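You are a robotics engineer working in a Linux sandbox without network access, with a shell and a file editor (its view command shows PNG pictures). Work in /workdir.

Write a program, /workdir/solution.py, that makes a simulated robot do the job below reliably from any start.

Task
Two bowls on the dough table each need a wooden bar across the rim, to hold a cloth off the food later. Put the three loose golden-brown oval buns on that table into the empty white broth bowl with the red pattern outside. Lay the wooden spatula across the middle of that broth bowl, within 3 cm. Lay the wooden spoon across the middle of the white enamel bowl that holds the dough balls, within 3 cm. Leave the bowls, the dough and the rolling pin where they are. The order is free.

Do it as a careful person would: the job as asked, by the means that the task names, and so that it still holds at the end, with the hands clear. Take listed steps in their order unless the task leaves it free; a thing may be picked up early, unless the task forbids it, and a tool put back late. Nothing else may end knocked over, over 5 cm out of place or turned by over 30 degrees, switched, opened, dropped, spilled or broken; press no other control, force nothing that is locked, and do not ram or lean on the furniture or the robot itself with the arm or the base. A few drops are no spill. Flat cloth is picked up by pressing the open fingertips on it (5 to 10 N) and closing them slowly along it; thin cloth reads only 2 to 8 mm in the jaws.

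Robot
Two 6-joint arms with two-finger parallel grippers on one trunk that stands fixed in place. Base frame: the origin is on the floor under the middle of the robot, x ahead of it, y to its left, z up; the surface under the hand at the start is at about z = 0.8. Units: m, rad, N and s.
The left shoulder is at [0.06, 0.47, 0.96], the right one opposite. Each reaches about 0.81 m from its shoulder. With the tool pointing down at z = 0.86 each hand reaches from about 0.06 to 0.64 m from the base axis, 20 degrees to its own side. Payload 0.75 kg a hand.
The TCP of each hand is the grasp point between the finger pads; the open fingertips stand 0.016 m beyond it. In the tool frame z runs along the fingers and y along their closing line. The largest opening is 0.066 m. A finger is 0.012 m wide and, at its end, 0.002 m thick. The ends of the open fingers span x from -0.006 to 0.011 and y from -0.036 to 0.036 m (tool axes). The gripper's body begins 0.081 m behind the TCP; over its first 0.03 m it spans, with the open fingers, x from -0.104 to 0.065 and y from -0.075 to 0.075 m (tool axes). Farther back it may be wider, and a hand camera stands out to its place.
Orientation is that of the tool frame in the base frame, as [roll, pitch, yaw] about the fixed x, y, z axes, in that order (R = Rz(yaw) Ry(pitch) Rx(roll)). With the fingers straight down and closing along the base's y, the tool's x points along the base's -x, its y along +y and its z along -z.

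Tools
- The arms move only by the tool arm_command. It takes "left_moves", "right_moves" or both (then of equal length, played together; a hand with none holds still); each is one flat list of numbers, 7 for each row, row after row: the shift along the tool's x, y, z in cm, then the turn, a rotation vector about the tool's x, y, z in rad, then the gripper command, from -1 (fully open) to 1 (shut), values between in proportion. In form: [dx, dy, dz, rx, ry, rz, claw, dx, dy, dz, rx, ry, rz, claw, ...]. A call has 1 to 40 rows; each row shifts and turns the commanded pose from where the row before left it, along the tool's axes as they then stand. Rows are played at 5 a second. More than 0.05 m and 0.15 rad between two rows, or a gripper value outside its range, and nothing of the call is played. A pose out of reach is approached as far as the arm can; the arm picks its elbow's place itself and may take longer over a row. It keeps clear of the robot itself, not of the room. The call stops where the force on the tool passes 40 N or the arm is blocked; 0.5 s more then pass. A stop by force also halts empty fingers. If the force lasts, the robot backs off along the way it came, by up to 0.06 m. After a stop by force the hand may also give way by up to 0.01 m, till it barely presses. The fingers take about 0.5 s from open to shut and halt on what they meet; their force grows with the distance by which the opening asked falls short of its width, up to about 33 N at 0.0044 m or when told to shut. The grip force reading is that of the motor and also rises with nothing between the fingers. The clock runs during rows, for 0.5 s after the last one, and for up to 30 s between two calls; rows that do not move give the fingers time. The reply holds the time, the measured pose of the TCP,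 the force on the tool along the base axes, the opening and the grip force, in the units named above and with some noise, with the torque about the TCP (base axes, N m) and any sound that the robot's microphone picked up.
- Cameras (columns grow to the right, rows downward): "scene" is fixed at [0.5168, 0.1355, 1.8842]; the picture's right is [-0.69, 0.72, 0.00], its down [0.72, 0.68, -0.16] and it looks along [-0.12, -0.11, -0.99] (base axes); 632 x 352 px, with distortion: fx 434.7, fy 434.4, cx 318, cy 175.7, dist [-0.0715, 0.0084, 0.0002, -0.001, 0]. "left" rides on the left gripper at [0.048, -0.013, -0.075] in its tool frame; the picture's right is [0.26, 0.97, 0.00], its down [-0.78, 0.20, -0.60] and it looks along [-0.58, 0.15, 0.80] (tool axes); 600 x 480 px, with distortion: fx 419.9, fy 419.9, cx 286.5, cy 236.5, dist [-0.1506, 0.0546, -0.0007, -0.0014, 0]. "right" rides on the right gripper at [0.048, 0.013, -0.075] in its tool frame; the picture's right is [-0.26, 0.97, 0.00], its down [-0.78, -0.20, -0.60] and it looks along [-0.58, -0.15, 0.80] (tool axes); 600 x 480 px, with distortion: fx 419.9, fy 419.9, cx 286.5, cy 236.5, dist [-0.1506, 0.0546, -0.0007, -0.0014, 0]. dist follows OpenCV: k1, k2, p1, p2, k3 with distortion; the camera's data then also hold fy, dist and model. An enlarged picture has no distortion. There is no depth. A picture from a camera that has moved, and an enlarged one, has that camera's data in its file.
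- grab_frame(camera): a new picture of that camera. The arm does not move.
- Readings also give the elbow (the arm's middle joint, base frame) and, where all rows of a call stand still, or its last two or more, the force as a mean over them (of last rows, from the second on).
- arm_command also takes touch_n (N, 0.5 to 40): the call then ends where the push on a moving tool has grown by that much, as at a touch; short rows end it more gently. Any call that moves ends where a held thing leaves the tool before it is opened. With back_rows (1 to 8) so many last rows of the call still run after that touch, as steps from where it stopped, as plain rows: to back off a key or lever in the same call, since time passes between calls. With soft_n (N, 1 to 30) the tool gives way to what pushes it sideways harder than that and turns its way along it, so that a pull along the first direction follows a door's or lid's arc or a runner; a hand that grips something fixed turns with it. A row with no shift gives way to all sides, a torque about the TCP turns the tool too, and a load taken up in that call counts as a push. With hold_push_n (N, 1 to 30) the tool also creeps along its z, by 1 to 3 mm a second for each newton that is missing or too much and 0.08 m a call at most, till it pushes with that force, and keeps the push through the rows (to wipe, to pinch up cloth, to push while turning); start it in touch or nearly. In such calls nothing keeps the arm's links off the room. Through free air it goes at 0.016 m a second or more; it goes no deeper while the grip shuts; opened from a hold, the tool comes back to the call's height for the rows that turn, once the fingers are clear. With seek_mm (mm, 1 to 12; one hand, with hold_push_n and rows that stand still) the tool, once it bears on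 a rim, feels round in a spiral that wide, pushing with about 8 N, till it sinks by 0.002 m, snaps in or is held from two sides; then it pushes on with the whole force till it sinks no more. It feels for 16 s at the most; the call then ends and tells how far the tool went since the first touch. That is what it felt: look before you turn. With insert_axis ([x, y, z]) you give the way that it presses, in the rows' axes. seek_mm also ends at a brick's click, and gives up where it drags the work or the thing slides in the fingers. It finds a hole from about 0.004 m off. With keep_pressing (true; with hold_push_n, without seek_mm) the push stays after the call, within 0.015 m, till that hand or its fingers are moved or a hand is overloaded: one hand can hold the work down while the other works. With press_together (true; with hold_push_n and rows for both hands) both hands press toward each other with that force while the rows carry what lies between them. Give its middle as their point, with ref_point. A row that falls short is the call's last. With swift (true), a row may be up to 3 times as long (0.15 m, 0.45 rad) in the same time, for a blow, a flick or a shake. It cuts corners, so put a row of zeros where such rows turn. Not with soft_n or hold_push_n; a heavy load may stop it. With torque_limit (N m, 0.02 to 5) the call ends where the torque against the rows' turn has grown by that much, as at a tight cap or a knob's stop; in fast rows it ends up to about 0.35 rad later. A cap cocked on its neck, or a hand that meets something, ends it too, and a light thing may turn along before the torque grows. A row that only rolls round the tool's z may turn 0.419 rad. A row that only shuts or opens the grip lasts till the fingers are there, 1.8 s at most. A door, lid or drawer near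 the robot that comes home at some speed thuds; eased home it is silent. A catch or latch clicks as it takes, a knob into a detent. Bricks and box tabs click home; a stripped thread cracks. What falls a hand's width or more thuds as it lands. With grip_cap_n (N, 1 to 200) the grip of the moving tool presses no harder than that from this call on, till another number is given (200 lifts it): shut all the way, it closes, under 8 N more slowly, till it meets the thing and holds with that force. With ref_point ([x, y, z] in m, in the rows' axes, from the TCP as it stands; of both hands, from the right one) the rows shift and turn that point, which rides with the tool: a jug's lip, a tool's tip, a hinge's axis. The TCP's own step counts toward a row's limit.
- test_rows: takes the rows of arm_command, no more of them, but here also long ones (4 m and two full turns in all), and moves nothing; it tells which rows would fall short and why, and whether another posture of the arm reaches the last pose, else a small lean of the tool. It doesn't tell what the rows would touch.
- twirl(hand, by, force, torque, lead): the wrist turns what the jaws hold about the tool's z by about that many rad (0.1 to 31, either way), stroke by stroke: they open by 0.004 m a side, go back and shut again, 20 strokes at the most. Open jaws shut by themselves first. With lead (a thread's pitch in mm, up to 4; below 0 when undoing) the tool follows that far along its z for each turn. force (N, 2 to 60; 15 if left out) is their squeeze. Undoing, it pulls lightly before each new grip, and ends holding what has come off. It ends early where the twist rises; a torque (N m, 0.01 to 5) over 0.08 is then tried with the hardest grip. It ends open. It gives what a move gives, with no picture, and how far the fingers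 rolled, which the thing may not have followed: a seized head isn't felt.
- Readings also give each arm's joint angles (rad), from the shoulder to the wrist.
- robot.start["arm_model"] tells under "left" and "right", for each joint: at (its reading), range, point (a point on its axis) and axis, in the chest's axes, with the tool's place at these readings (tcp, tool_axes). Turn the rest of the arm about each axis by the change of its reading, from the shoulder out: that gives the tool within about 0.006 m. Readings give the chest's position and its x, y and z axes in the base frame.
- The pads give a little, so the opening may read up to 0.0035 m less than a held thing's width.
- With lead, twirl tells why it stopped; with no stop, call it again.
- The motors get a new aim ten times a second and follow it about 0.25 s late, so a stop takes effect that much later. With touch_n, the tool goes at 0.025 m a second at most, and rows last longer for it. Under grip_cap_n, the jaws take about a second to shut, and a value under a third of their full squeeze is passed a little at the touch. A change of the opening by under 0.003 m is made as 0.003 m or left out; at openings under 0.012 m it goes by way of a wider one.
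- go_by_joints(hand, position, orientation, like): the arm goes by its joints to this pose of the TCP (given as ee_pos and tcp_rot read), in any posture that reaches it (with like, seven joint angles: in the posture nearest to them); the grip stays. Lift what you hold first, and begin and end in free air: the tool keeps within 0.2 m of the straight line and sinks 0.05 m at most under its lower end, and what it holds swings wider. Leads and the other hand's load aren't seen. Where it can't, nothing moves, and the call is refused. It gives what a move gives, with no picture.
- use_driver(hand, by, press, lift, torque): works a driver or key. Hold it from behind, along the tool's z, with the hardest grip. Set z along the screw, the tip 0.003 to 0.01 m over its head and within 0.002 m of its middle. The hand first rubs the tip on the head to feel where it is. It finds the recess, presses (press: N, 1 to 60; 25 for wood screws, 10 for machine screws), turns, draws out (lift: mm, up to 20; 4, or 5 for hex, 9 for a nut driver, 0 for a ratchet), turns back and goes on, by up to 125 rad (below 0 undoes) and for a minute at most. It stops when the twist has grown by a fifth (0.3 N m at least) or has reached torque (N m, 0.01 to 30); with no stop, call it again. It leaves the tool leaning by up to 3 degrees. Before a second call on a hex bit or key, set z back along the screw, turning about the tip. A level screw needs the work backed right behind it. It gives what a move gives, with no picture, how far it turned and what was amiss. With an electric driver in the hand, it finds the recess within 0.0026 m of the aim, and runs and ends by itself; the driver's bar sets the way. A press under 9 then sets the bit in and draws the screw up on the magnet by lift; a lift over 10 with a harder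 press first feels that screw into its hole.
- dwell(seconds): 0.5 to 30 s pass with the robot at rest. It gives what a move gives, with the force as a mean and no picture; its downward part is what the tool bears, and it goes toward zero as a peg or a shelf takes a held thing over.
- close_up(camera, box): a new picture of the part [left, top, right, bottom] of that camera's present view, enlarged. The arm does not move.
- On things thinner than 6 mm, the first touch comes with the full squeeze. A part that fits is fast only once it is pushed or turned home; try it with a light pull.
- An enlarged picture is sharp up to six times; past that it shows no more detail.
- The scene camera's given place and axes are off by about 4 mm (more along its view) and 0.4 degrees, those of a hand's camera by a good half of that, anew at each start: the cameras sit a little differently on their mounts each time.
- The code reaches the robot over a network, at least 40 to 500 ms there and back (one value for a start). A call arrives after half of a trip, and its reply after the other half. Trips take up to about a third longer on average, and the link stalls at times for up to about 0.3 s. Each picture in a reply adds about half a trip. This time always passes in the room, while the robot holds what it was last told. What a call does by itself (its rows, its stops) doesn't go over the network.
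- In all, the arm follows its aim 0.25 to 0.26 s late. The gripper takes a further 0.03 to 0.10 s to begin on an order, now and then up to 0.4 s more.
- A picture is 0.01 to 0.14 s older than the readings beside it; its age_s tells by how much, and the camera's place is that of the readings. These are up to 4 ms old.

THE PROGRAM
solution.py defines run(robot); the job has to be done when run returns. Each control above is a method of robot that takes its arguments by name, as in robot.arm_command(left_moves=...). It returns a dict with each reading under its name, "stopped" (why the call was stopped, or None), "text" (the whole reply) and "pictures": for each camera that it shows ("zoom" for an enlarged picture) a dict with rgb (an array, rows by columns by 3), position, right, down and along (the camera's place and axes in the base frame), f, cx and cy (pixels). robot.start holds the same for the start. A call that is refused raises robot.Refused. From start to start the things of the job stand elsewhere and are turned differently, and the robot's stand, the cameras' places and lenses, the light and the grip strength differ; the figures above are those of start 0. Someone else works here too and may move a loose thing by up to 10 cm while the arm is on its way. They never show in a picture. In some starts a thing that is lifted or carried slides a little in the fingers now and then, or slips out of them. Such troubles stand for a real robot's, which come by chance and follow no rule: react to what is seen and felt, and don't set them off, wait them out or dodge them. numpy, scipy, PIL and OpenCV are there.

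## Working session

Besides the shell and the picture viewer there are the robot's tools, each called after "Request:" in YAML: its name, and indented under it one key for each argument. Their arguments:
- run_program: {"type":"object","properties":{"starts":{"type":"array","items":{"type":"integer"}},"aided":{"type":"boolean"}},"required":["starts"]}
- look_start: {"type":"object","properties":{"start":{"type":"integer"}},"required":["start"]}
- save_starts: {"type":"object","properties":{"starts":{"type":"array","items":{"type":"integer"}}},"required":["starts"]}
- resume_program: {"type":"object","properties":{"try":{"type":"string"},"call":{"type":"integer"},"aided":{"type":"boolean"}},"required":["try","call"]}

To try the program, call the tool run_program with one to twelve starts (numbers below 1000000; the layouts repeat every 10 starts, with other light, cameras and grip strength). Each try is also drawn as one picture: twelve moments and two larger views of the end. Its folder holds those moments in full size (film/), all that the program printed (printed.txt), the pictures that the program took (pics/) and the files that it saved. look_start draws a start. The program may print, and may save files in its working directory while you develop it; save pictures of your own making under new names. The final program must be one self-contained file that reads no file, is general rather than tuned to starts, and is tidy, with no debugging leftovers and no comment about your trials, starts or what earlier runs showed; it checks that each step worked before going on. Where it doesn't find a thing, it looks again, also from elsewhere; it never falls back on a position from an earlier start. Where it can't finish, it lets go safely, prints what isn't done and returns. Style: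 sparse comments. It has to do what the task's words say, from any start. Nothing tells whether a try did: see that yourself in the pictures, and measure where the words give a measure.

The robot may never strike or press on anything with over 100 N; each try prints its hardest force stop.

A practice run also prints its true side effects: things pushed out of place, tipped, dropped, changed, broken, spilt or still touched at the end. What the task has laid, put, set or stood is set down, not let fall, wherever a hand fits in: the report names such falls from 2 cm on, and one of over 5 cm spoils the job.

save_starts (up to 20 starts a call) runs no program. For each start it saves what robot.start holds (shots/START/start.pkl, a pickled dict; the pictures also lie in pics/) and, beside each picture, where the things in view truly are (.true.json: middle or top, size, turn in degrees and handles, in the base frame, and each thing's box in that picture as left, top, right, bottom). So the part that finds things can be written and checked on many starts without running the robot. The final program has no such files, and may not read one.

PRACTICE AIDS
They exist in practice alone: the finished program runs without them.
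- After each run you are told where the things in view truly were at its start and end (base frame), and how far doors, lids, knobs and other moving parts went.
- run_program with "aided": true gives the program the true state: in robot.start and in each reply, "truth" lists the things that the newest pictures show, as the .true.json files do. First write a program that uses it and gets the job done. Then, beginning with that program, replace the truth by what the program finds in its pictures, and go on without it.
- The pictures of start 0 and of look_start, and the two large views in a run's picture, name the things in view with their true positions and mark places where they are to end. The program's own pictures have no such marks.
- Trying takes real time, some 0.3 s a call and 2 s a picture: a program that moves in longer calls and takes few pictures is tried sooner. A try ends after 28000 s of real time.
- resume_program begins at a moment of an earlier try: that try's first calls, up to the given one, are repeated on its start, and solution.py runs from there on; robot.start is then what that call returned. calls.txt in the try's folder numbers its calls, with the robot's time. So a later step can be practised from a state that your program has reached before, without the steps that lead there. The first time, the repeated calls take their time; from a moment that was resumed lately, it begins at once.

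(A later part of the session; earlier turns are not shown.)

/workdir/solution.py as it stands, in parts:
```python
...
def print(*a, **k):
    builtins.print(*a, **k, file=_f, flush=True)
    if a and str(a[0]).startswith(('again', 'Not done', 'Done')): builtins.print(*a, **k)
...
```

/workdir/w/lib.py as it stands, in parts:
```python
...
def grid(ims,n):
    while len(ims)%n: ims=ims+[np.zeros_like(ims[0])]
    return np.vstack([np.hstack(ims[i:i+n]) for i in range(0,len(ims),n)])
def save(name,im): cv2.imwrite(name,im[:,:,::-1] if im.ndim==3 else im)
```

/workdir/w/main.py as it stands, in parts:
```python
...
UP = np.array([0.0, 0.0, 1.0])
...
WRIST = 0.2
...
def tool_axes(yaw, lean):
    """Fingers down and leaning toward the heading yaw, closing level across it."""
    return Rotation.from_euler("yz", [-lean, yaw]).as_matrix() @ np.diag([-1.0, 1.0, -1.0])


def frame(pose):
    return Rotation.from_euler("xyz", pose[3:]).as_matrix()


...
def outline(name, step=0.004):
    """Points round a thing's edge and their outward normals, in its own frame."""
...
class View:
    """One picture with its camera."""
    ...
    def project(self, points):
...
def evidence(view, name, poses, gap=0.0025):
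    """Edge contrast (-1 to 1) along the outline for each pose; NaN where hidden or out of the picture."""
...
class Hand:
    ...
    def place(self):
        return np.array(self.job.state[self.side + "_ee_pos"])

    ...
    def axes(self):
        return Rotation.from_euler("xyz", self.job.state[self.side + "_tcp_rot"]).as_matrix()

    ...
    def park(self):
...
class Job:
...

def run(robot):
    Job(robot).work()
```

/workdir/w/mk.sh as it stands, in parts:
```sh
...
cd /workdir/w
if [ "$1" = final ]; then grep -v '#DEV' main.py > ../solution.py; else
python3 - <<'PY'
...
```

```bash
cd /workdir; cat > w/lg.sh <<'EOF'
#!/bin/bash
sed 's/array//g; s/; the commanded pose.*//; s/stopped in row/STOP/; s/the force on the tool changed by as much as was asked/touch/; s/([a-z]* hand)//; s/\(\.[0-9][0-9][0-9][0-9]\)[0-9]*/\1/g; s/  */ /g' /workdir/runs/$1/dev.txt | grep -v "grab_frame\|close_up" | cut -c1-${2:-170}
EOF
chmod +x w/lg.sh; w/lg.sh 005_start1 | tail -n +76 | grep -v "^bowls" | head -120
```

```text
 #59 t=88.4 l n=2 d=6 [ 0.4006 -0.0357 0.8948] F [5.8, -10.9, 5.6] w 0.0658 0.1 
 #60 t=89.4 l n=2 d=7 [ 0.3997 -0.0339 0.8911] F [6.9, -12.1, -0.1] w 0.0658 0.1 
 #61 t=90.4 l n=2 d=11 [ 0.399 -0.0332 0.8914] F [-2.1, 4.4, -7.1] w 0.0658 0.1 
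sight bun [ 0.4219 -0.0477 0.8082] 0.9178 147.3062 guess [ 0.4181 -0.0503 0.8145]
 #63 t=92.0 l n=5 d=43 [ 0.4127 -0.0435 0.8743] F [-10.3, 15.8, 0.5] w 0.0658 0.1 
 #64 t=93.2 l n=3 d=23 [ 0.4142 -0.0429 0.8547] F [-3.3, 4.6, 2.8] w 0.0658 0.1 
 #65 t=94.2 l n=2 d=4 [ 0.4124 -0.0401 0.8501] F [-8.4, 11.6, 1.7] w 0.0658 0.0 
sight bun [ 0.4218 -0.0463 0.8101] 0.9188 145.4340 guess [ 0.4219 -0.0477 0.8082]
 #67 t=95.5 l n=12 d=53 [ 0.4109 -0.0381 0.8425] F [-10.8, 16.8, -3.8] w 0.0658 0.1 {'touch_n': 4} STOP 4 : touch
TOUCH dz [-10.7764 8.1168 24.1996]
 #68 t=97.1 l n=5 d=14 [ 0.4213 -0.0479 0.8595] F [-16.2, 24.8, -0.4] w 0.0658 0.1 
 #69 t=98.5 l n=4 d=12 [ 0.4222 -0.0476 0.8509] F [-4.6, 5.8, 3.1] w 0.0658 0.1 
 #70 t=99.4 l n=2 d=4 [ 0.4219 -0.0462 0.845 ] F [-6.6, 8.7, 1.9] w 0.0658 0.0 
 #71 t=100.4 l n=2 d=3 [ 0.4221 -0.0458 0.8421] F [9.4, -14.5, 3.5] w 0.0658 0.0 
 #73 t=104.7 l n=7 d=0 [ 0.4215 -0.0444 0.8351] F [-3.3, 4.3, 0.2] w 0.0333 5.7 {'grip_cap_n': 4.5} 
 #74 t=107.0 l n=9 d=129 [ 0.418 -0.0398 0.9681] F [-6.0, 9.2, 0.0] w 0.0333 6.3 left hand out of reach, approached as far as the arm can: row 9 (row 9: the arm is stretc
 #75 t=109.1 l n=17 d=280 [0.4373 0.0256 0.9429] F [-13.1, 16.6, -6.4] w 0.0129 0.1 STOP 5 : the held thing left the tool
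again: the arm was stopped: STOP 5 : the held thing left the tool
 #76 t=111.5 l n=3 d=0 [0.4371 0.0259 0.9431] F [-4.4, 4.5, -1.6] w 0.0655 0.1 {'grip_cap_n': 200} 
 #77 t=112.5 l n=2 d=42 [0.4258 0.039 0.9666] F [20.5, -24.5, 3.4] w 0.0655 0.0 
 #78 t=115.8 l n=14 d=403 [0.129 0.3007 1.069 ] F [5.2, -8.7, 5.8] w 0.0655 0.1 
 TRUTH baursak [0.202, 0.037, 0.06] -28.0 tilt 0 [0.046, 0.075]
spatula {'spatula': (([0.4257, 0.418 , 0.7674, 0. , 0. , 3.1372]), 0.8896), 'spoon': (([0.4356, 0.4024, 0.8576, 0. , 0. , 3.1392]), 0.6989)}
plan [0. 0.]
 #82 t=121.1 l n=11 d=303 [0.3945 0.4113 0.9627] F [-14.0, 2.4, -3.4] w 0.0445 0.0 
 #83 t=123.0 l n=6 d=77 [0.4066 0.4118 0.8916] F [1.9, -1.0, 7.2] w 0.0445 0.1 
 #84 t=124.0 l n=2 d=8 [0.4035 0.4125 0.8855] F [2.4, -0.1, 5.4] w 0.0445 0.1 
sight handle [0.4016 0.4124 0.806 0. 0. 3.1372] 0.7105 guess [0.4016 0.4114 0.806 ]
 #86 t=125.7 l n=5 d=30 [0.402 0.4135 0.8559] F [2.3, 0.0, 6.6] w 0.0445 0.2 
sight handle [0.4016 0.4134 0.806 0. 0. 3.1197] 0.7880 guess [0.4016 0.4124 0.806 ]
 #89 t=127.4 l n=4 d=21 [0.4051 0.4127 0.8351] F [2.7, -0.7, 6.3] w 0.0445 0.1 
 #90 t=129.4 l n=10 d=38 [0.4047 0.4125 0.8164] F [4.8, -0.2, 3.7] w 0.0445 0.1 {'touch_n': 4} STOP 7 : touch
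TOUCH dz [ 0.0817 -0.9134 -0.6 ]
 #92 t=131.7 l n=7 d=0 [0.4046 0.4122 0.8164] F [2.2, -1.8, 0.3] w 0.0098 24.8 {'grip_cap_n': 200} 
 #93 t=133.8 l n=8 d=110 [0.4 0.4134 0.9153] F [0.2, 1.7, -10.5] w 0.0095 25.4 
 TRUTH wooden spatula [0.433, 0.414, 0.904] -180.0 tilt 6 [0.893, 0.915]
 #95 t=137.1 l n=13 d=217 [0.4956 0.2177 0.9389] F [-19.0, 12.1, -3.6] w 0.0095 25.2 
 #96 t=138.1 l n=2 d=15 [0.4938 0.2154 0.9273] F [-8.6, 6.0, 1.2] w 0.0095 24.7 
 TRUTH wooden spatula [0.527, 0.216, 0.917] -179.0 tilt 7 [0.906, 0.929]
sight rim [0.5214 0.2197 0.8659 0.0298 0.0022 0. ] 0.3969 0.4916 scene [0.5176 0.2182 0.873 ]
held [0.5058 0.2067 0.914 0. 0. 3.1106] 0.1591 0.9112 bowl [0.5176 0.2182 0.873 ]
 #99 t=139.9 l n=4 d=18 [0.4938 0.2155 0.9116] F [3.9, -1.7, 5.6] w 0.0095 25.2 
 #100 t=142.3 l n=13 d=47 [0.4905 0.2179 0.8875] F [-15.9, 8.8, -4.0] w 0.0095 25.0 {'touch_n': 3} STOP 9 : touch
TOUCH dz [-2.0692 0.9252 -1.9 ]
 TRUTH wooden spatula [0.524, 0.218, 0.878] -179.0 tilt 9 [0.866, 0.89]
 #102 t=144.2 l n=3 d=0 [0.4904 0.2179 0.8875] F [4.2, -2.1, 1.1] w 0.0395 0.0 {'grip_cap_n': 200} 
 #103 t=146.4 l n=8 d=70 [0.4892 0.2177 0.9395] F [-1.5, 0.1, -9.7] w 0.0395 0.0 
 #104 t=147.3 l n=2 d=45 [0.4754 0.2256 0.9869] F [21.0, -12.9, 3.8] w 0.0395 0.1 
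 #105 t=150.3 l n=12 d=349 [0.1269 0.3008 1.0627] F [5.1, -10.0, 6.5] w 0.0655 0.1 
 TRUTH wooden spatula [0.524, 0.218, 0.877] -179.0 tilt 8 [0.865, 0.89]
spatula {'spatula': (([ 0.4408, -0.265 , 0.8044, 0. , 0. , 3.1377]), 0.6839), 'spoon': (([ 0.4383, -0.2609, 0.8143, 0. , 0. , 3.1503]), 0.9152)}
spatula {'spatula': (([0.6606, 0.2682, 0.7623, 0. , 0. , 1.6088]), 0.5594), 'spoon': (([0.6582, 0.2696, 0.7789, 0. , 0. , 1.5926]), 0.5988)}
spatula {'spatula': (([0.471 , 0.4612, 0.8065, 0. , 0. , 3.1467]), 0.5327), 'spoon': (([0.4683, 0.462 , 0.7989, 0. , 0. , 3.1657]), 0.4855)}
spoon {'spatula': (([ 0.4404, -0.2694, 0.7956, 0. , 0. , 3.1492]), 0.6812), 'spoon': (([ 0.4387, -0.2599, 0.8166, 0. , 0. , 3.1499]), 0.9188)}
plan [22.5 10. ]
 #112 t=158.4 r n=12 d=262 [ 0.3734 -0.2664 0.9594] F [-11.0, -7.8, -1.1] w 0.0451 0.1 
 #113 t=160.2 r n=6 d=80 [ 0.386 -0.2605 0.8844] F [0.6, 1.8, 7.6] w 0.0451 0.0 
 #114 t=161.1 r n=2 d=9 [ 0.3809 -0.2663 0.8775] F [1.9, 0.4, 3.4] w 0.0451 0.0 
sight handle [ 0.4097 -0.2619 0.806 0. 0. 3.1848] 0.6545 guess [ 0.4097 -0.2649 0.806 ]
 #116 t=162.6 r n=4 d=27 [ 0.3863 -0.2627 0.852 ] F [-5.5, -1.9, 5.1] w 0.0451 0.0 
 #117 t=163.6 r n=2 d=4 [ 0.389 -0.2641 0.8504] F [-11.1, -8.4, 0.8] w 0.0451 0.0 
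 #118 t=164.5 r n=2 d=3 [ 0.391 -0.2627 0.8518] F [-7.4, -4.8, 4.1] w 0.0451 0.1 
sight handle [ 0.4096 -0.2549 0.806 0. 0. 3.1848] 0.7795 guess [ 0.4097 -0.2619 0.806 ]
 #121 t=166.1 r n=4 d=25 [ 0.408 -0.2546 0.8362] F [-11.3, -8.2, 2.0] w 0.0451 0.0 
 #122 t=167.6 r n=11 d=39 [ 0.4091 -0.2548 0.8288] F [0.2, -0.5, -3.9] w 0.0451 0.1 {'touch_n': 4} STOP 4 : touch
TOUCH dz [ 0.9295 0.156 11.4893]
 #124 t=169.8 r n=7 d=0 [ 0.4095 -0.2542 0.8319] F [2.1, 1.0, -1.2] w 0.0 18.9 {'grip_cap_n': 200} 
again: the fingers missed the spoon
 #125 t=171.4 r n=3 d=0 [ 0.4102 -0.2525 0.8338] F [1.8, 0.7, -0.3] w 0.0661 0.1 {'grip_cap_n': 200} 
 #126 t=172.9 r n=5 d=148 [ 0.392 -0.265 0.9665] F [0.4, 0.6, -9.8] w 0.0661 0.1 
 #127 t=175.9 r n=12 d=272 [ 0.1308 -0.3017 1.0615] F [1.8, 1.2, -9.7] w 0.0661 0.2 
 TRUTH wooden spoon [0.441, -0.28, 0.808] 179.0 tilt 0 [0.8, 0.816]
spoon {'spatula': (([ 0.4399, -0.2868, 0.8029, 0. , 0. , 3.1289]), 0.6525), 'spoon': (([ 0.4376, -0.283 , 0.8117, 0. , 0. , 3.1404]), 0.9111)}
plan [22.5 10. ]
 #130 t=181.0 r n=12 d=261 [ 0.3715 -0.2854 0.9635] F [-12.2, -6.8, -0.8] w 0.0451 0.0 
 #131 t=182.8 r n=6 d=84 [ 0.3856 -0.2808 0.8858] F [2.2, 2.9, 8.3] w 0.0451 0.0 
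 #132 t=183.7 r n=2 d=10 [ 0.3796 -0.2865 0.8795] F [2.3, 1.6, 5.4] w 0.0451 0.0 
sight handle [ 0.4091 -0.2757 0.806 0. 0. 3.1579] 0.7273 guess [ 0.4091 -0.2857 0.806 ]
 #134 t=185.4 r n=5 d=31 [ 0.3855 -0.2796 0.8483] F [-8.8, -7.9, 4.5] w 0.0451 0.2 
 #135 t=186.3 r n=2 d=7 [ 0.3881 -0.2747 0.8501] F [-8.4, -5.8, 1.5] w 0.0451 0.1 
sight handle [ 0.4091 -0.2747 0.806 0. 0. 3.1753] 0.7563 guess [ 0.4091 -0.2757 0.806 ]
 #138 t=187.9 r n=4 d=25 [ 0.4077 -0.2743 0.8375] F [-10.9, -6.1, 4.9] w 0.0451 0.2 
 #139 t=189.7 r n=11 d=40 [ 0.4086 -0.2743 0.8201] F [0.9, 0.0, -5.5] w 0.0451 0.0 {'touch_n': 4} STOP 6 : touch
TOUCH dz [0.9165 0.4034 2.7893]
 #141 t=192.0 r n=7 d=0 [ 0.409 -0.2745 0.8205] F [-2.5, -2.4, -0.7] w 0.0098 25.0 {'grip_cap_n': 200} 
 #142 t=194.1 r n=8 d=110 [ 0.4052 -0.277 0.9238] F [-0.6, 0.1, -11.3] w 0.0098 24.3 
 TRUTH wooden spoon [0.436, -0.28, 0.911] 177.0 tilt 5 [0.901, 0.921]
 #144 t=197.8 r n=15 d=254 [ 0.5541 -0.0677 0.946 ] F [-25.2, -25.6, -6.7] w 0.0098 24.9 
 #145 t=199.0 r n=3 d=21 [ 0.548 -0.0666 0.9263] F [8.3, 8.0, 6.1] w 0.0098 25.0 
 TRUTH wooden spoon [0.58, -0.064, 0.915] -171.0 tilt 6 [0.903, 0.927]
sight rim [ 0.6038 -0.0569 0.8632 -0.0499 0.1264 0. ] 0.2275 0.3583 scene [ 0.5765 -0.0629 0.87 ]
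held [ 0.5748 -0.0685 0.911 0. 0. 3.295 ] 0.6855 0.7267 bowl [ 0.5765 -0.0629 0.87 ]
 #148 t=200.8 r n=4 d=17 [ 0.5491 -0.0636 0.9076] F [-22.7, -22.0, -2.9] w 0.0098 24.9 
 #149 t=201.8 r n=2 d=4 [ 0.5512 -0.0614 0.9107] F [-24.3, -24.7, -4.5] w 0.0098 24.9 
 #150 t=203.0 r n=12 d=45 [ 0.5512 -0.0615 0.9112] F [-21.1, -20.4, -6.1] w 0.0098 25.3 {'touch_n': 3} STOP 3 : touch
TOUCH dz [ 0.6136 0.4803 20.7 ]
 TRUTH wooden spoon [0.583, -0.059, 0.9] -172.0 tilt 6 [0.889, 0.911]
 #152 t=204.4 r n=3 d=0 [ 0.5515 -0.0607 0.9163] F [-16.4, -16.7, -2.2] w 0.0398 0.1 {'grip_cap_n': 200} 
 #153 t=206.6 r n=8 d=69 [ 0.5324 -0.0622 0.9562] F [8.4, 5.6, -5.7] w 0.0398 0.1 
 #154 t=207.6 r n=2 d=31 [ 0.5172 -0.0752 0.9846] F [27.1, 25.4, 7.0] w 0.0398 0.1 
 #155 t=211.2 r n=15 d=442 [ 0.1294 -0.3 1.0638] F [5.2, 10.0, 5.3] w 0.0658 0.1 
 TRUTH wooden spoon [0.583, -0.058, 0.878] -172.0 tilt 1 [0.869, 0.887]
spoon {'spatula': (([ 0.5907, -0.0804, 0.8114, 0. , 0. , 3.2916]), 0.8460), 'spoon': (([ 0.574 , -0.0822, 0.8123, 0. , 0. , 3.2817]), 0.9157)}
```

```bash
cd /workdir; for s in 0 2; do echo == $s; w/lg.sh 005_start$s 140 | grep -E "sight bun|TOUCH|bun plan|sight rim|held|^plan|TRUTH (baursak|wooden)" | head -42 | cut -c1-120; done
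```

```text
== 0
 TRUTH baursak [0.321, 0.209, 0.814] -10.0 tilt 0 [0.8, 0.829]
 TRUTH baursak [0.366, 0.0, 0.814] -35.0 tilt 0 [0.8, 0.829]
 TRUTH baursak [0.373, 0.066, 0.814] 1.0 tilt 0 [0.8, 0.829]
 TRUTH wooden spoon [0.444, -0.303, 0.808] -180.0 tilt 0 [0.8, 0.816]
 TRUTH wooden spatula [0.412, 0.32, 0.806] -180.0 tilt 0 [0.8, 0.811]
bun plan (0.018, ([-22.5, 0. ]))
sight bun [0.3165 0.2139 0.8165] 1.0332 167.9153 guess [0.3244 0.2149 0.8145]
sight bun [0.3183 0.2142 0.8147] 1.0116 168.8753 guess [0.3165 0.2139 0.8165]
TOUCH dz [-1.7487 -1.307 -6.1687]
 TRUTH baursak [0.487, 0.171, 0.948] -18.0 tilt 2 [0.933, 0.963]
sight rim [ 0.5063 0.1538 0.8814 -0.023 -0.0474 0. ] 0.1296 0.4666 scene [0.5028 0.1655 0.873 ]
 TRUTH baursak [0.522, 0.137, 0.898] -18.0 tilt 2 [0.883, 0.913]
 TRUTH baursak [0.511, 0.147, 0.822] -12.0 tilt 0 [0.808, 0.837]
bun plan (0.018, ([-127.5, 0. ]))
sight bun [0.3709 0.0754 0.8165] 1.0324 176.4919 guess [0.3693 0.0738 0.8145]
sight bun [0.373 0.0753 0.8149] 1.0158 176.9990 guess [0.3709 0.0754 0.8165]
TOUCH dz [ 1.5439 -1.1829 -5.4205]
 TRUTH baursak [0.484, 0.175, 0.944] 95.0 tilt 3 [0.928, 0.96]
sight rim [0.5047 0.1617 0.8653 0.0099 0.0698 0. ] 0.2942 0.525 scene [0.5029 0.1654 0.873 ]
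 TRUTH baursak [0.515, 0.144, 0.825] -9.0 tilt 31 [0.797, 0.853]
 TRUTH baursak [0.485, 0.168, 0.828] 94.0 tilt 4 [0.811, 0.844]
 TRUTH baursak [0.517, 0.142, 0.825] -10.0 tilt 24 [0.799, 0.85]
 TRUTH baursak [0.484, 0.169, 0.823] 93.0 tilt 8 [0.805, 0.842]
bun plan (0.018, ([-45., 0.]))
sight bun [0.3629 0.0082 0.8164] 1.03 141.2675 guess [0.3681 0.0077 0.8145]
sight bun [0.3651 0.008 0.815 ] 1.017 141.2831 guess [0.3629 0.0082 0.8164]
TOUCH dz [-2.6852 0.0043 -5.9803]
 TRUTH baursak [0.488, 0.169, 0.947] -22.0 tilt 1 [0.932, 0.962]
sight rim [ 0.5031 0.1614 0.8816 0.0465 -0.0536 0. ] 0.1722 0.5 scene [0.5028 0.1654 0.873 ]
 TRUTH baursak [0.48, 0.169, 0.863] -22.0 tilt 1 [0.849, 0.878]
 TRUTH baursak [0.518, 0.142, 0.825] -8.0 tilt 28 [0.798, 0.852]
 TRUTH baursak [0.464, 0.17, 0.845] -8.0 tilt 42 [0.816, 0.873]
 TRUTH baursak [0.484, 0.168, 0.823] 92.0 tilt 3 [0.807, 0.838]
plan [0. 0.]
TOUCH dz [ 0.8451 -0.8034 -0.6 ]
 TRUTH wooden spatula [0.41, 0.32, 0.904] 180.0 tilt 7 [0.892, 0.916]
 TRUTH wooden spatula [0.498, 0.158, 0.917] -180.0 tilt 8 [0.905, 0.928]
sight rim [ 0.5016 0.1679 0.8679 -0.0378 0.0406 0. ] 0.1957 0.4333 scene [0.5028 0.1655 0.873 ]
held [0.521 0.145 0.914 0. 0. 3.0942] 0.1826 0.8520 bowl [0.5028 0.1655 0.873 ]
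TOUCH dz [-0.6305 0.3435 -0.8 ]
 TRUTH wooden spatula [0.496, 0.16, 0.878] 180.0 tilt 9 [0.867, 0.889]
 TRUTH wooden spatula [0.495, 0.16, 0.878] 180.0 tilt 8 [0.867, 0.889]
== 2
 TRUTH baursak [0.335, 0.154, 0.814] 95.0 tilt 0 [0.8, 0.829]
 TRUTH baursak [0.312, -0.144, 0.814] 69.0 tilt 0 [0.8, 0.829]
 TRUTH baursak [0.338, 0.057, 0.814] 4.0 tilt 0 [0.8, 0.829]
 TRUTH wooden spoon [0.45, -0.353, 0.808] 180.0 tilt 0 [0.8, 0.816]
 TRUTH wooden spatula [0.422, 0.313, 0.806] -180.0 tilt 0 [0.8, 0.811]
bun plan (0.018, ([-52.5, 0. ]))
sight bun [0.3367 0.1553 0.7973] 0.8243 67.4706 guess [0.3397 0.1397 0.8145]
sight bun [0.3323 0.1604 0.8173] 1.071 88.6627 guess [0.3367 0.1553 0.7973]
TOUCH dz [ 0.8663 0.7945 -9.4445]
 TRUTH baursak [0.48, 0.139, 0.948] 111.0 tilt 5 [0.931, 0.965]
sight rim [0.4888 0.1461 0.8725 0.0223 0.0269 0. ] 0.2659 0.4666 scene [0.4968 0.128 0.873 ]
 TRUTH baursak [0.505, 0.129, 0.884] 111.0 tilt 5 [0.867, 0.9]
 TRUTH baursak [0.503, 0.138, 0.822] 99.0 tilt 0 [0.808, 0.837]
bun plan (0.018, ([-15., 0.]))
sight bun [0.33 0.0618 0.8122] 0.9781 -174.3968 guess [0.34 0.0425 0.8145]
sight bun [0.3316 0.0613 0.8142] 1.003 -172.1412 guess [0.33 0.0618 0.8122]
TOUCH dz [-2.1275 -0.213 34.7313]
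bun plan (0.018, ([-15., 0.]))
sight bun [0.3302 0.0616 0.813 ] 0.9873 -176.0941 guess [0.34 0.0425 0.8145]
sight bun [0.3316 0.0612 0.8144] 1.0079 -172.3255 guess [0.3302 0.0616 0.813 ]
TOUCH dz [-1.1294 -0.9211 33.7515]
bun plan (0.018, ([-15., 0.]))
sight bun [0.33 0.0618 0.8117] 0.9722 -173.4547 guess [0.34 0.0425 0.8145]
sight bun [0.3316 0.061 0.8148] 1.015 -173.2983 guess [0.33 0.0618 0.8117]
TOUCH dz [-3.157 1.0095 32.6716]
bun plan (0.018, ([-15., 0.]))
sight bun [0.3301 0.0614 0.8116] 0.9712 -172.9134 guess [0.34 0.0425 0.8145]
sight bun [0.3317 0.0612 0.8145] 1.0095 -173.5982 guess [0.3301 0.0614 0.8116]
TOUCH dz [-1.5438 -2.2038 31.8639]
bun plan (0.018, ([-15., 0.]))
sight bun [0.3299 0.0619 0.8108] 0.9623 -172.6838 guess [0.3399 0.0425 0.8145]
sight bun [0.3317 0.0613 0.8145] 1.0097 -172.9234 guess [0.3299 0.0619 0.8108]
TOUCH dz [-2.9162 0.962 31.7644]
bun plan (0.018, ([-15., 0.]))
sight bun [0.33 0.0619 0.8118] 0.9741 -172.3316 guess [0.34 0.0424 0.8145]
sight bun [0.3315 0.0614 0.8145] 1.0088 -172.9821 guess [0.33 0.0619 0.8118]
TOUCH dz [-1.5495 -1.3454 36.0008]
plan [0. 0.]
TOUCH dz [ 0.9701 -0.1505 -1. ]
 TRUTH wooden spatula [0.419, 0.314, 0.904] 179.0 tilt 4 [0.895, 0.914]
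 TRUTH wooden spatula [0.5, 0.125, 0.916] 179.0 tilt 5 [0.905, 0.927]
sight rim [0.4898 0.1449 0.8733 0.018 0.0506 0. ] 0.3551 0.3916 scene [0.4969 0.1279 0.873 ]
```

```bash
cd /workdir/w; python3 - <<'EOF'
s=open('main.py').read()
s=s[:s.index('def run(robot)')]+'''
def run(robot):
    np.set_printoptions(precision=1, suppress=True, linewidth=250, legacy='1.25')
    f=open('dev.txt','w')
    job=Job(robot); h=job.hands[0]
    aim=[h.place,h.axes]
    def mv(p,A,speed=0.15,rest=0,tag='',**k):
        shift=p-aim[0]; spin=Rotation.from_matrix(aim[1].T@A).as_rotvec()
        n=int(max(np.linalg.norm(shift)/(0.2*speed),np.linalg.norm(spin)/0.12)+1)
        rows=[]
        for i in range(n):
            now=aim[1]@Rotation.from_rotvec(spin*i/n).as_matrix(); rows+=[*(now.T@shift*100/n),*(spin/n),-0.3]
        rows+=[0,0,0,0,0,0,-0.3]*rest
        job.state=r=robot.arm_command(left_moves=[float(x) for x in rows],**k)
        aim[:]=[p,A]
        w=np.linalg.norm(p-WRIST*A[:,2]-h.shoulder)
        print(tag,'t',r['t'],'z %.4f'%h.place[2],'w %.3f'%w,'err',(h.place-p)*1000,Rotation.from_matrix(h.axes@A.T).as_rotvec(degrees=True),'F',r['left_contact_force'],(r['stopped'] or '')[:40],file=f,flush=True)
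        if r['stopped']: aim[:]=[h.place,h.axes]
    job.hands[1].park()
    for P,yaw,lean in (([0.40,0.0,0.9],-50,10),([0.40,-0.1,0.9],-58,30),([0.40,-0.1,0.9],-58,22),([0.45,0.52,0.9],0,30)):
        A=tool_axes(np.radians(yaw),np.radians(lean)); P=np.array(P)
        mv(P+0.06*UP,A,tag='far')
        mv(P,A,tag='down')
        for i in range(2): mv(P,A,rest=1,tag=' rest')
        mv(P-0.065*UP,A,0.04,tag='slow')
        mv(P-0.065*UP,A,rest=1,tag=' rest')
        for i in range(1,9): mv(P-(0.065+0.004*i)*UP,A,0.04,tag='  step')
        mv(P+0.06*UP,A,tag='up')
'''
open('../solution.py','w').write(s)
EOF
```

```text
(no output)
```

Request:
run_program:
  starts: [3]

```text
start 3: the program ran to its end; ended at 84 s after 61 calls; force stops 1, the hardest at 48 N; side effects: none; picture: runs/006_start3/film.png
truly, at the start (base frame, m): baursak middle [0.389, 0.261, 0.814], turned 155.0 degrees; broth bowl middle [0.54, 0.21, 0.836], turned 7.0 degrees; baursak middle [0.355, 0.03, 0.814], turned 6.0 degrees; baursak middle [0.403, 0.139, 0.814], turned 35.0 degrees; wooden spoon middle [0.45, -0.283, 0.808], turned 180.0 degrees; enamel bowl middle [0.58, -0.01, 0.835], turned 90.0 degrees; wooden spatula middle [0.486, 0.455, 0.806], turned -180.0 degrees; chilled dough ball middle [0.537, -0.035, 0.821], turned 90.0 degrees; chilled dough ball middle [0.58, 0.025, 0.82], turned 90.0 degrees; chilled dough ball middle [0.623, -0.035, 0.822], turned 90.0 degrees
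truly, at the end (base frame, m): baursak middle [0.389, 0.261, 0.814], turned 155.0 degrees; broth bowl middle [0.54, 0.21, 0.836], turned 7.0 degrees; baursak middle [0.355, 0.03, 0.814], turned 6.0 degrees; baursak middle [0.403, 0.139, 0.814], turned 35.0 degrees; wooden spoon middle [0.45, -0.283, 0.808], turned 180.0 degrees; enamel bowl middle [0.58, -0.01, 0.835], turned 90.0 degrees; wooden spatula middle [0.486, 0.455, 0.806], turned -180.0 degrees; rusk middle [0.685, 0.594, 0.813], turned -120.0 degrees; rusk middle [0.71, 0.551, 0.813], turned 0.0 degrees; saucer middle [0.71, 0.58, 0.809], turned -90.0 degrees; rusk middle [0.735, 0.594, 0.813], turned 120.0 degrees; rolling pin middle [0.675, 0.29, 0.824], turned -90.0 degrees; walnut middle [0.71, 0.744, 0.818], turned 0.0 degrees; walnut middle [0.687, 0.783, 0.82], turned -120.0 degrees; saucer middle [0.71, 0.77, 0.809], turned -90.0 degrees; walnut middle [0.733, 0.783, 0.819], turned 120.0 degrees
```

```bash
cd /workdir; cat runs/006_start3/dev.txt | sed 's/  */ /g'
```

```text
far t 5.9 z 0.9613 w 0.580 err [0.6 3.4 1.3] [0.4 0.3 0.6] F [-17.4, 24.4, -5.8] 
down t 7.0 z 0.9068 w 0.562 err [ 3.1 -0.9 6.8] [-0.3 -0.3 0.2] F [3.0, -4.2, 6.7] 
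 rest t 8.2 z 0.9052 w 0.562 err [ 2.9 -1.3 5.2] [-0.3 -0.3 0.2] F [3.6, -4.5, 6.0] 
 rest t 9.4 z 0.9049 w 0.562 err [ 2.7 -1.1 4.9] [-0.3 -0.3 0.2] F [3.2, -2.5, 5.3] 
slow t 12.0 z 0.8420 w 0.550 err [ 2.6 -0.9 7. ] [-0.5 -0.3 -0. ] F [3.7, -5.4, 5.6] 
 rest t 13.2 z 0.8414 w 0.550 err [ 2.2 -0.6 6.4] [-0.3 -0.2 -0. ] F [3.5, -4.6, 5.0] 
 step t 14.3 z 0.8375 w 0.550 err [ 2.4 -1.1 6.5] [-0.4 -0.2 -0. ] F [3.2, -5.5, 5.7] 
 step t 15.3 z 0.8330 w 0.549 err [ 2.2 -1. 6. ] [-0.3 -0.2 0.1] F [3.1, -2.9, 4.8] 
 step t 16.3 z 0.8292 w 0.549 err [ 2.2 -1.1 6.2] [-0.3 -0.2 0.1] F [4.2, -5.2, 4.4] 
 step t 17.2 z 0.8259 w 0.548 err [ 2.2 -1.4 6.9] [-0.3 -0.2 0.1] F [4.1, -4.5, 5.7] 
 step t 18.4 z 0.8217 w 0.548 err [ 1.8 -1. 6.7] [-0.3 -0.2 0.1] F [0.7, -0.9, 5.8] 
 step t 19.5 z 0.8177 w 0.548 err [ 2. -1. 6.7] [-0.3 -0.2 0.1] F [2.2, -2.4, 5.9] 
 step t 20.5 z 0.8161 w 0.547 err [ 2.2 -1.3 9.1] [-0.4 -0.2 0.1] F [3.6, -3.7, 10.8] 
 step t 21.6 z 0.8160 w 0.547 err [ 2.3 -1.4 13. ] [-0.5 -0.3 -0.1] F [7.4, -8.9, 15.9] 
up t 23.6 z 0.9358 w 0.580 err [ -0.4 1.8 -24.2] [2. 1.5 0.3] F [-2.6, 3.6, -8.9] 
far t 25.1 z 0.9595 w 0.590 err [ 0. 3.7 -0.5] [0.9 0.5 0.1] F [-16.8, 29.1, -6.6] 
down t 26.3 z 0.9074 w 0.575 err [ 1.7 -0.6 7.4] [-0.1 -0. -0.1] F [3.4, -6.3, 6.2] 
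 rest t 27.5 z 0.9066 w 0.575 err [ 1.7 -0.5 6.6] [-0.1 -0. -0.1] F [2.7, -4.7, 5.9] 
 rest t 28.7 z 0.9057 w 0.575 err [ 1.7 -0.3 5.7] [-0. -0. -0.1] F [2.8, -3.9, 5.9] 
slow t 31.3 z 0.8416 w 0.566 err [ 1.8 -0.9 6.6] [-0.1 -0.1 -0.1] F [3.7, -6.8, 5.1] 
 rest t 32.5 z 0.8403 w 0.566 err [ 1.6 -0.7 5.3] [-0. -0. -0.1] F [1.2, -1.6, 4.4] 
 step t 33.5 z 0.8370 w 0.565 err [ 2.1 -1.1 6. ] [-0.2 -0.1 -0.1] F [2.4, -4.7, 5.6] 
 step t 34.7 z 0.8336 w 0.565 err [ 2. -1.4 6.6] [-0.2 -0.1 -0.1] F [3.4, -5.5, 6.2] 
 step t 35.7 z 0.8293 w 0.565 err [ 1.5 -0.8 6.3] [-0.2 -0.1 -0.1] F [3.7, -6.3, 5.6] 
 step t 36.7 z 0.8247 w 0.565 err [ 1.5 -0.7 5.7] [-0.1 -0. -0.1] F [3.5, -6.6, 5.7] 
 step t 37.7 z 0.8212 w 0.564 err [ 1.6 -0.8 6.2] [-0.1 -0. -0.1] F [3.6, -4.4, 6.1] 
 step t 38.7 z 0.8168 w 0.564 err [ 1.5 -1.1 5.8] [-0.2 -0.1 -0.1] F [4.0, -5.5, 6.3] 
 step t 39.7 z 0.8143 w 0.564 err [ 1.6 -1.1 7.3] [-0.2 -0.1 -0.1] F [2.3, -2.7, 8.4] 
 step t 40.6 z 0.8143 w 0.564 err [ 1.9 -1.5 11.3] [-0.3 -0.2 -0.2] F [1.3, -1.2, 10.6] 
up t 42.6 z 0.9310 w 0.590 err [ 0.2 0.9 -29. ] [ 2.4 1.4 -0.1] F [-4.4, 4.9, -8.4] 
far t 43.8 z 0.9600 w 0.617 err [0.5 0.7 0. ] [-2.9 -1.9 0.1] F [-8.6, 12.6, -1.4] 
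down t 45.0 z 0.8804 w 0.602 err [ 1.1 -0.5 -19.6] [-1.3 -1. -0.2] F [18.1, -29.8, 0.6] 
 rest t 46.2 z 0.8796 w 0.602 err [ 1.1 -0.5 -20.4] [-1.3 -1. -0.2] F [16.4, -28.3, 1.7] 
 rest t 47.4 z 0.8797 w 0.602 err [ 1.1 -0.5 -20.3] [-1.3 -1. -0.2] F [17.6, -27.6, 0.6] 
slow t 50.0 z 0.8417 w 0.592 err [ 4.6 -6.3 6.7] [-3.3 -2.1 -0. ] F [4.6, -6.8, 6.3] 
 rest t 51.2 z 0.8409 w 0.592 err [ 4.5 -6.3 5.9] [-3.3 -2.1 -0. ] F [3.1, -5.6, 6.1] 
 step t 52.3 z 0.8339 w 0.592 err [ 4.3 -5.8 2.9] [-2.9 -1.9 -0.1] F [-1.8, 4.0, 5.2] 
 step t 53.2 z 0.8321 w 0.591 err [ 4.8 -6.7 5.1] [-3.1 -2. -0. ] F [0.7, 0.0, 4.6] 
 step t 54.2 z 0.8270 w 0.591 err [ 4.8 -6.7 4. ] [-3.1 -2. -0. ] F [0.1, 0.4, 5.3] 
 step t 55.2 z 0.8236 w 0.591 err [ 5.1 -7. 4.6] [-3.1 -2. -0. ] F [0.9, -0.2, 5.5] 
 step t 56.2 z 0.8199 w 0.590 err [ 5.3 -7.2 4.9] [-3.1 -2. -0. ] F [0.6, 0.1, 4.7] 
 step t 57.1 z 0.8162 w 0.590 err [ 5.5 -7.4 5.2] [-3.1 -2. -0. ] F [0.5, -2.0, 4.4] 
 step t 58.1 z 0.8148 w 0.590 err [ 5.6 -7.5 7.8] [-3.2 -2.1 -0. ] F [-1.2, 2.1, 7.8] 
 step t 59.1 z 0.8148 w 0.590 err [ 5.9 -7.9 11.8] [-3.3 -2.1 -0. ] F [-4.9, 9.7, 10.7] 
up t 61.1 z 0.9507 w 0.617 err [ 0.3 1.4 -9.3] [-2.2 -1.5 0.2] F [-7.5, 15.3, -3.9] 
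far t 66.3 z 0.9272 w 0.341 err [ -3.5 -3.1 -32.8] [-3.8 -1.5 -0.3] F [-13.9, -4.3, -2.2] 
down t 67.5 z 0.8742 w 0.315 err [ 3.2 -3.7 -25.8] [-3.7 -2.1 -0.3] F [2.0, 1.5, 6.1] 
 rest t 68.7 z 0.8721 w 0.315 err [ 3.3 -3.8 -27.9] [-3.8 -2. -0.1] F [1.6, 2.0, 6.9] 
 rest t 69.9 z 0.8718 w 0.315 err [ 3.1 -3.9 -28.2] [-3.9 -2. -0.2] F [1.5, 1.8, 5.7] 
slow t 72.5 z 0.8194 w 0.298 err [ 9.3 -6.3 -15.6] [-3.6 -3.7 0.3] F [-24.3, -1.9, 22.6] 
 rest t 73.6 z 0.8194 w 0.298 err [ 9.4 -6.3 -15.6] [-3.6 -3.8 0.3] F [-22.6, -0.9, 24.5] 
 step t 74.9 z 0.8199 w 0.297 err [ 10.4 -5.9 -11.1] [-3.7 -4.4 0.8] F [-3.3, -0.6, 4.6] stopped in row 1 (left hand): the force 
 step t 76.1 z 0.8171 w 0.297 err [-5.9 -0.8 -9.9] [-0.8 1.7 0.5] F [-0.6, -2.2, -6.8] 
 step t 77.1 z 0.8183 w 0.296 err [-4.3 -0.8 -4.7] [-0.4 1.3 -0.4] F [-0.2, -0.9, -1.0] 
 step t 78.1 z 0.8201 w 0.296 err [-1.4 -0.1 1.1] [ 0.1 0.3 -0.4] F [-3.4, 1.1, 4.1] 
 step t 79.0 z 0.8191 w 0.296 err [0.1 0.2 4.1] [ 0.1 -0.1 -0.4] F [-4.2, 1.9, 4.9] 
 step t 80.0 z 0.8181 w 0.295 err [ 1.4 -0.2 7.1] [ 0.2 -0.5 -1. ] F [-11.0, 0.8, 11.6] 
 step t 81.0 z 0.8180 w 0.295 err [ 2.4 -0.3 11. ] [ 0.4 -1. -1.3] F [-17.6, 2.9, 17.2] 
 step t 82.2 z 0.8184 w 0.295 err [ 3.5 -0.5 15.4] [ 0.6 -1.6 -1.6] F [-26.2, 1.1, 22.5] 
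up t 84.3 z 0.9483 w 0.341 err [ -3.4 -0.5 -11.7] [-0.1 1.7 -0.4] F [-1.3, 1.2, -10.0] 
```

```bash
cd /workdir/w; cat > pv.py <<'EOF'
import json,glob,cv2,numpy as np,re,importlib,sys
import main as M
from lib import grid,save
np.set_printoptions(precision=4,suppress=True,linewidth=200,legacy='1.25')
def pics(run): return sorted(glob.glob(f'/workdir/runs/{run}/pics/*.png'))
def load(f):
    p=json.load(open(f[:-4]+'.json')); p['rgb']=cv2.imread(f)[:,:,::-1].copy(); return p
def bycall(run):
    """dev.txt lines that follow each picture call, with the picture's file"""
    L=open(f'/workdir/runs/{run}/dev.txt').read().split('\n'); F=[f for f in pics(run) if '/000_' not in f]; out=[]
    for l in L:
        if re.match(r'\s+#\d+ (grab_frame|close_up)',l): out.append([F[len(out)],int(l.split()[0][1:]),[]])
        elif out: out[-1][2].append(l)
    return out
def draw(im,v,name,pose,e=None):
    P,_=M.outline(name); uv=v.project(P@M.frame(pose).T+pose[:3])
    if e is None: e=M.evidence(v,name,pose[None])[0]
    for u,x in zip(uv,e):
        if np.abs(u).max()<5000: cv2.circle(im,tuple(int(round(a)) for a in u),2,(0,0,255) if np.isnan(x) else (0,200,0) if x>0.4 else (255,0,0),-1)
def vec(s): return np.array([float(x) for x in re.findall(r'-?\d+\.?\d*(?:e-?\d+)?',s)])
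def small(im,w=400,h=320):
    k=min(w/im.shape[1],h/im.shape[0]); r=cv2.resize(im,None,fx=k,fy=k,interpolation=cv2.INTER_AREA); o=np.zeros((h,w,3),np.uint8); o[:r.shape[0],:r.shape[1]]=r[:h,:w]; return o
EOF
python3 - <<'EOF'
from pv import *
ims=[]
for run in ('005_start0','005_start1','005_start2'):
    for f,n,ls in bycall(run):
        for l in ls:
            if l.startswith('sight rim'):
                p=load(f); v=M.View(p); pose=vec(l)[:6]; im=p['rgb'].copy()
                draw(im,v,M.ENAMEL if 'right' in f else M.BROTH,pose); ims.append(small(im))
save('a.png',grid(ims,4))
EOF
```

```text
(no output)
```

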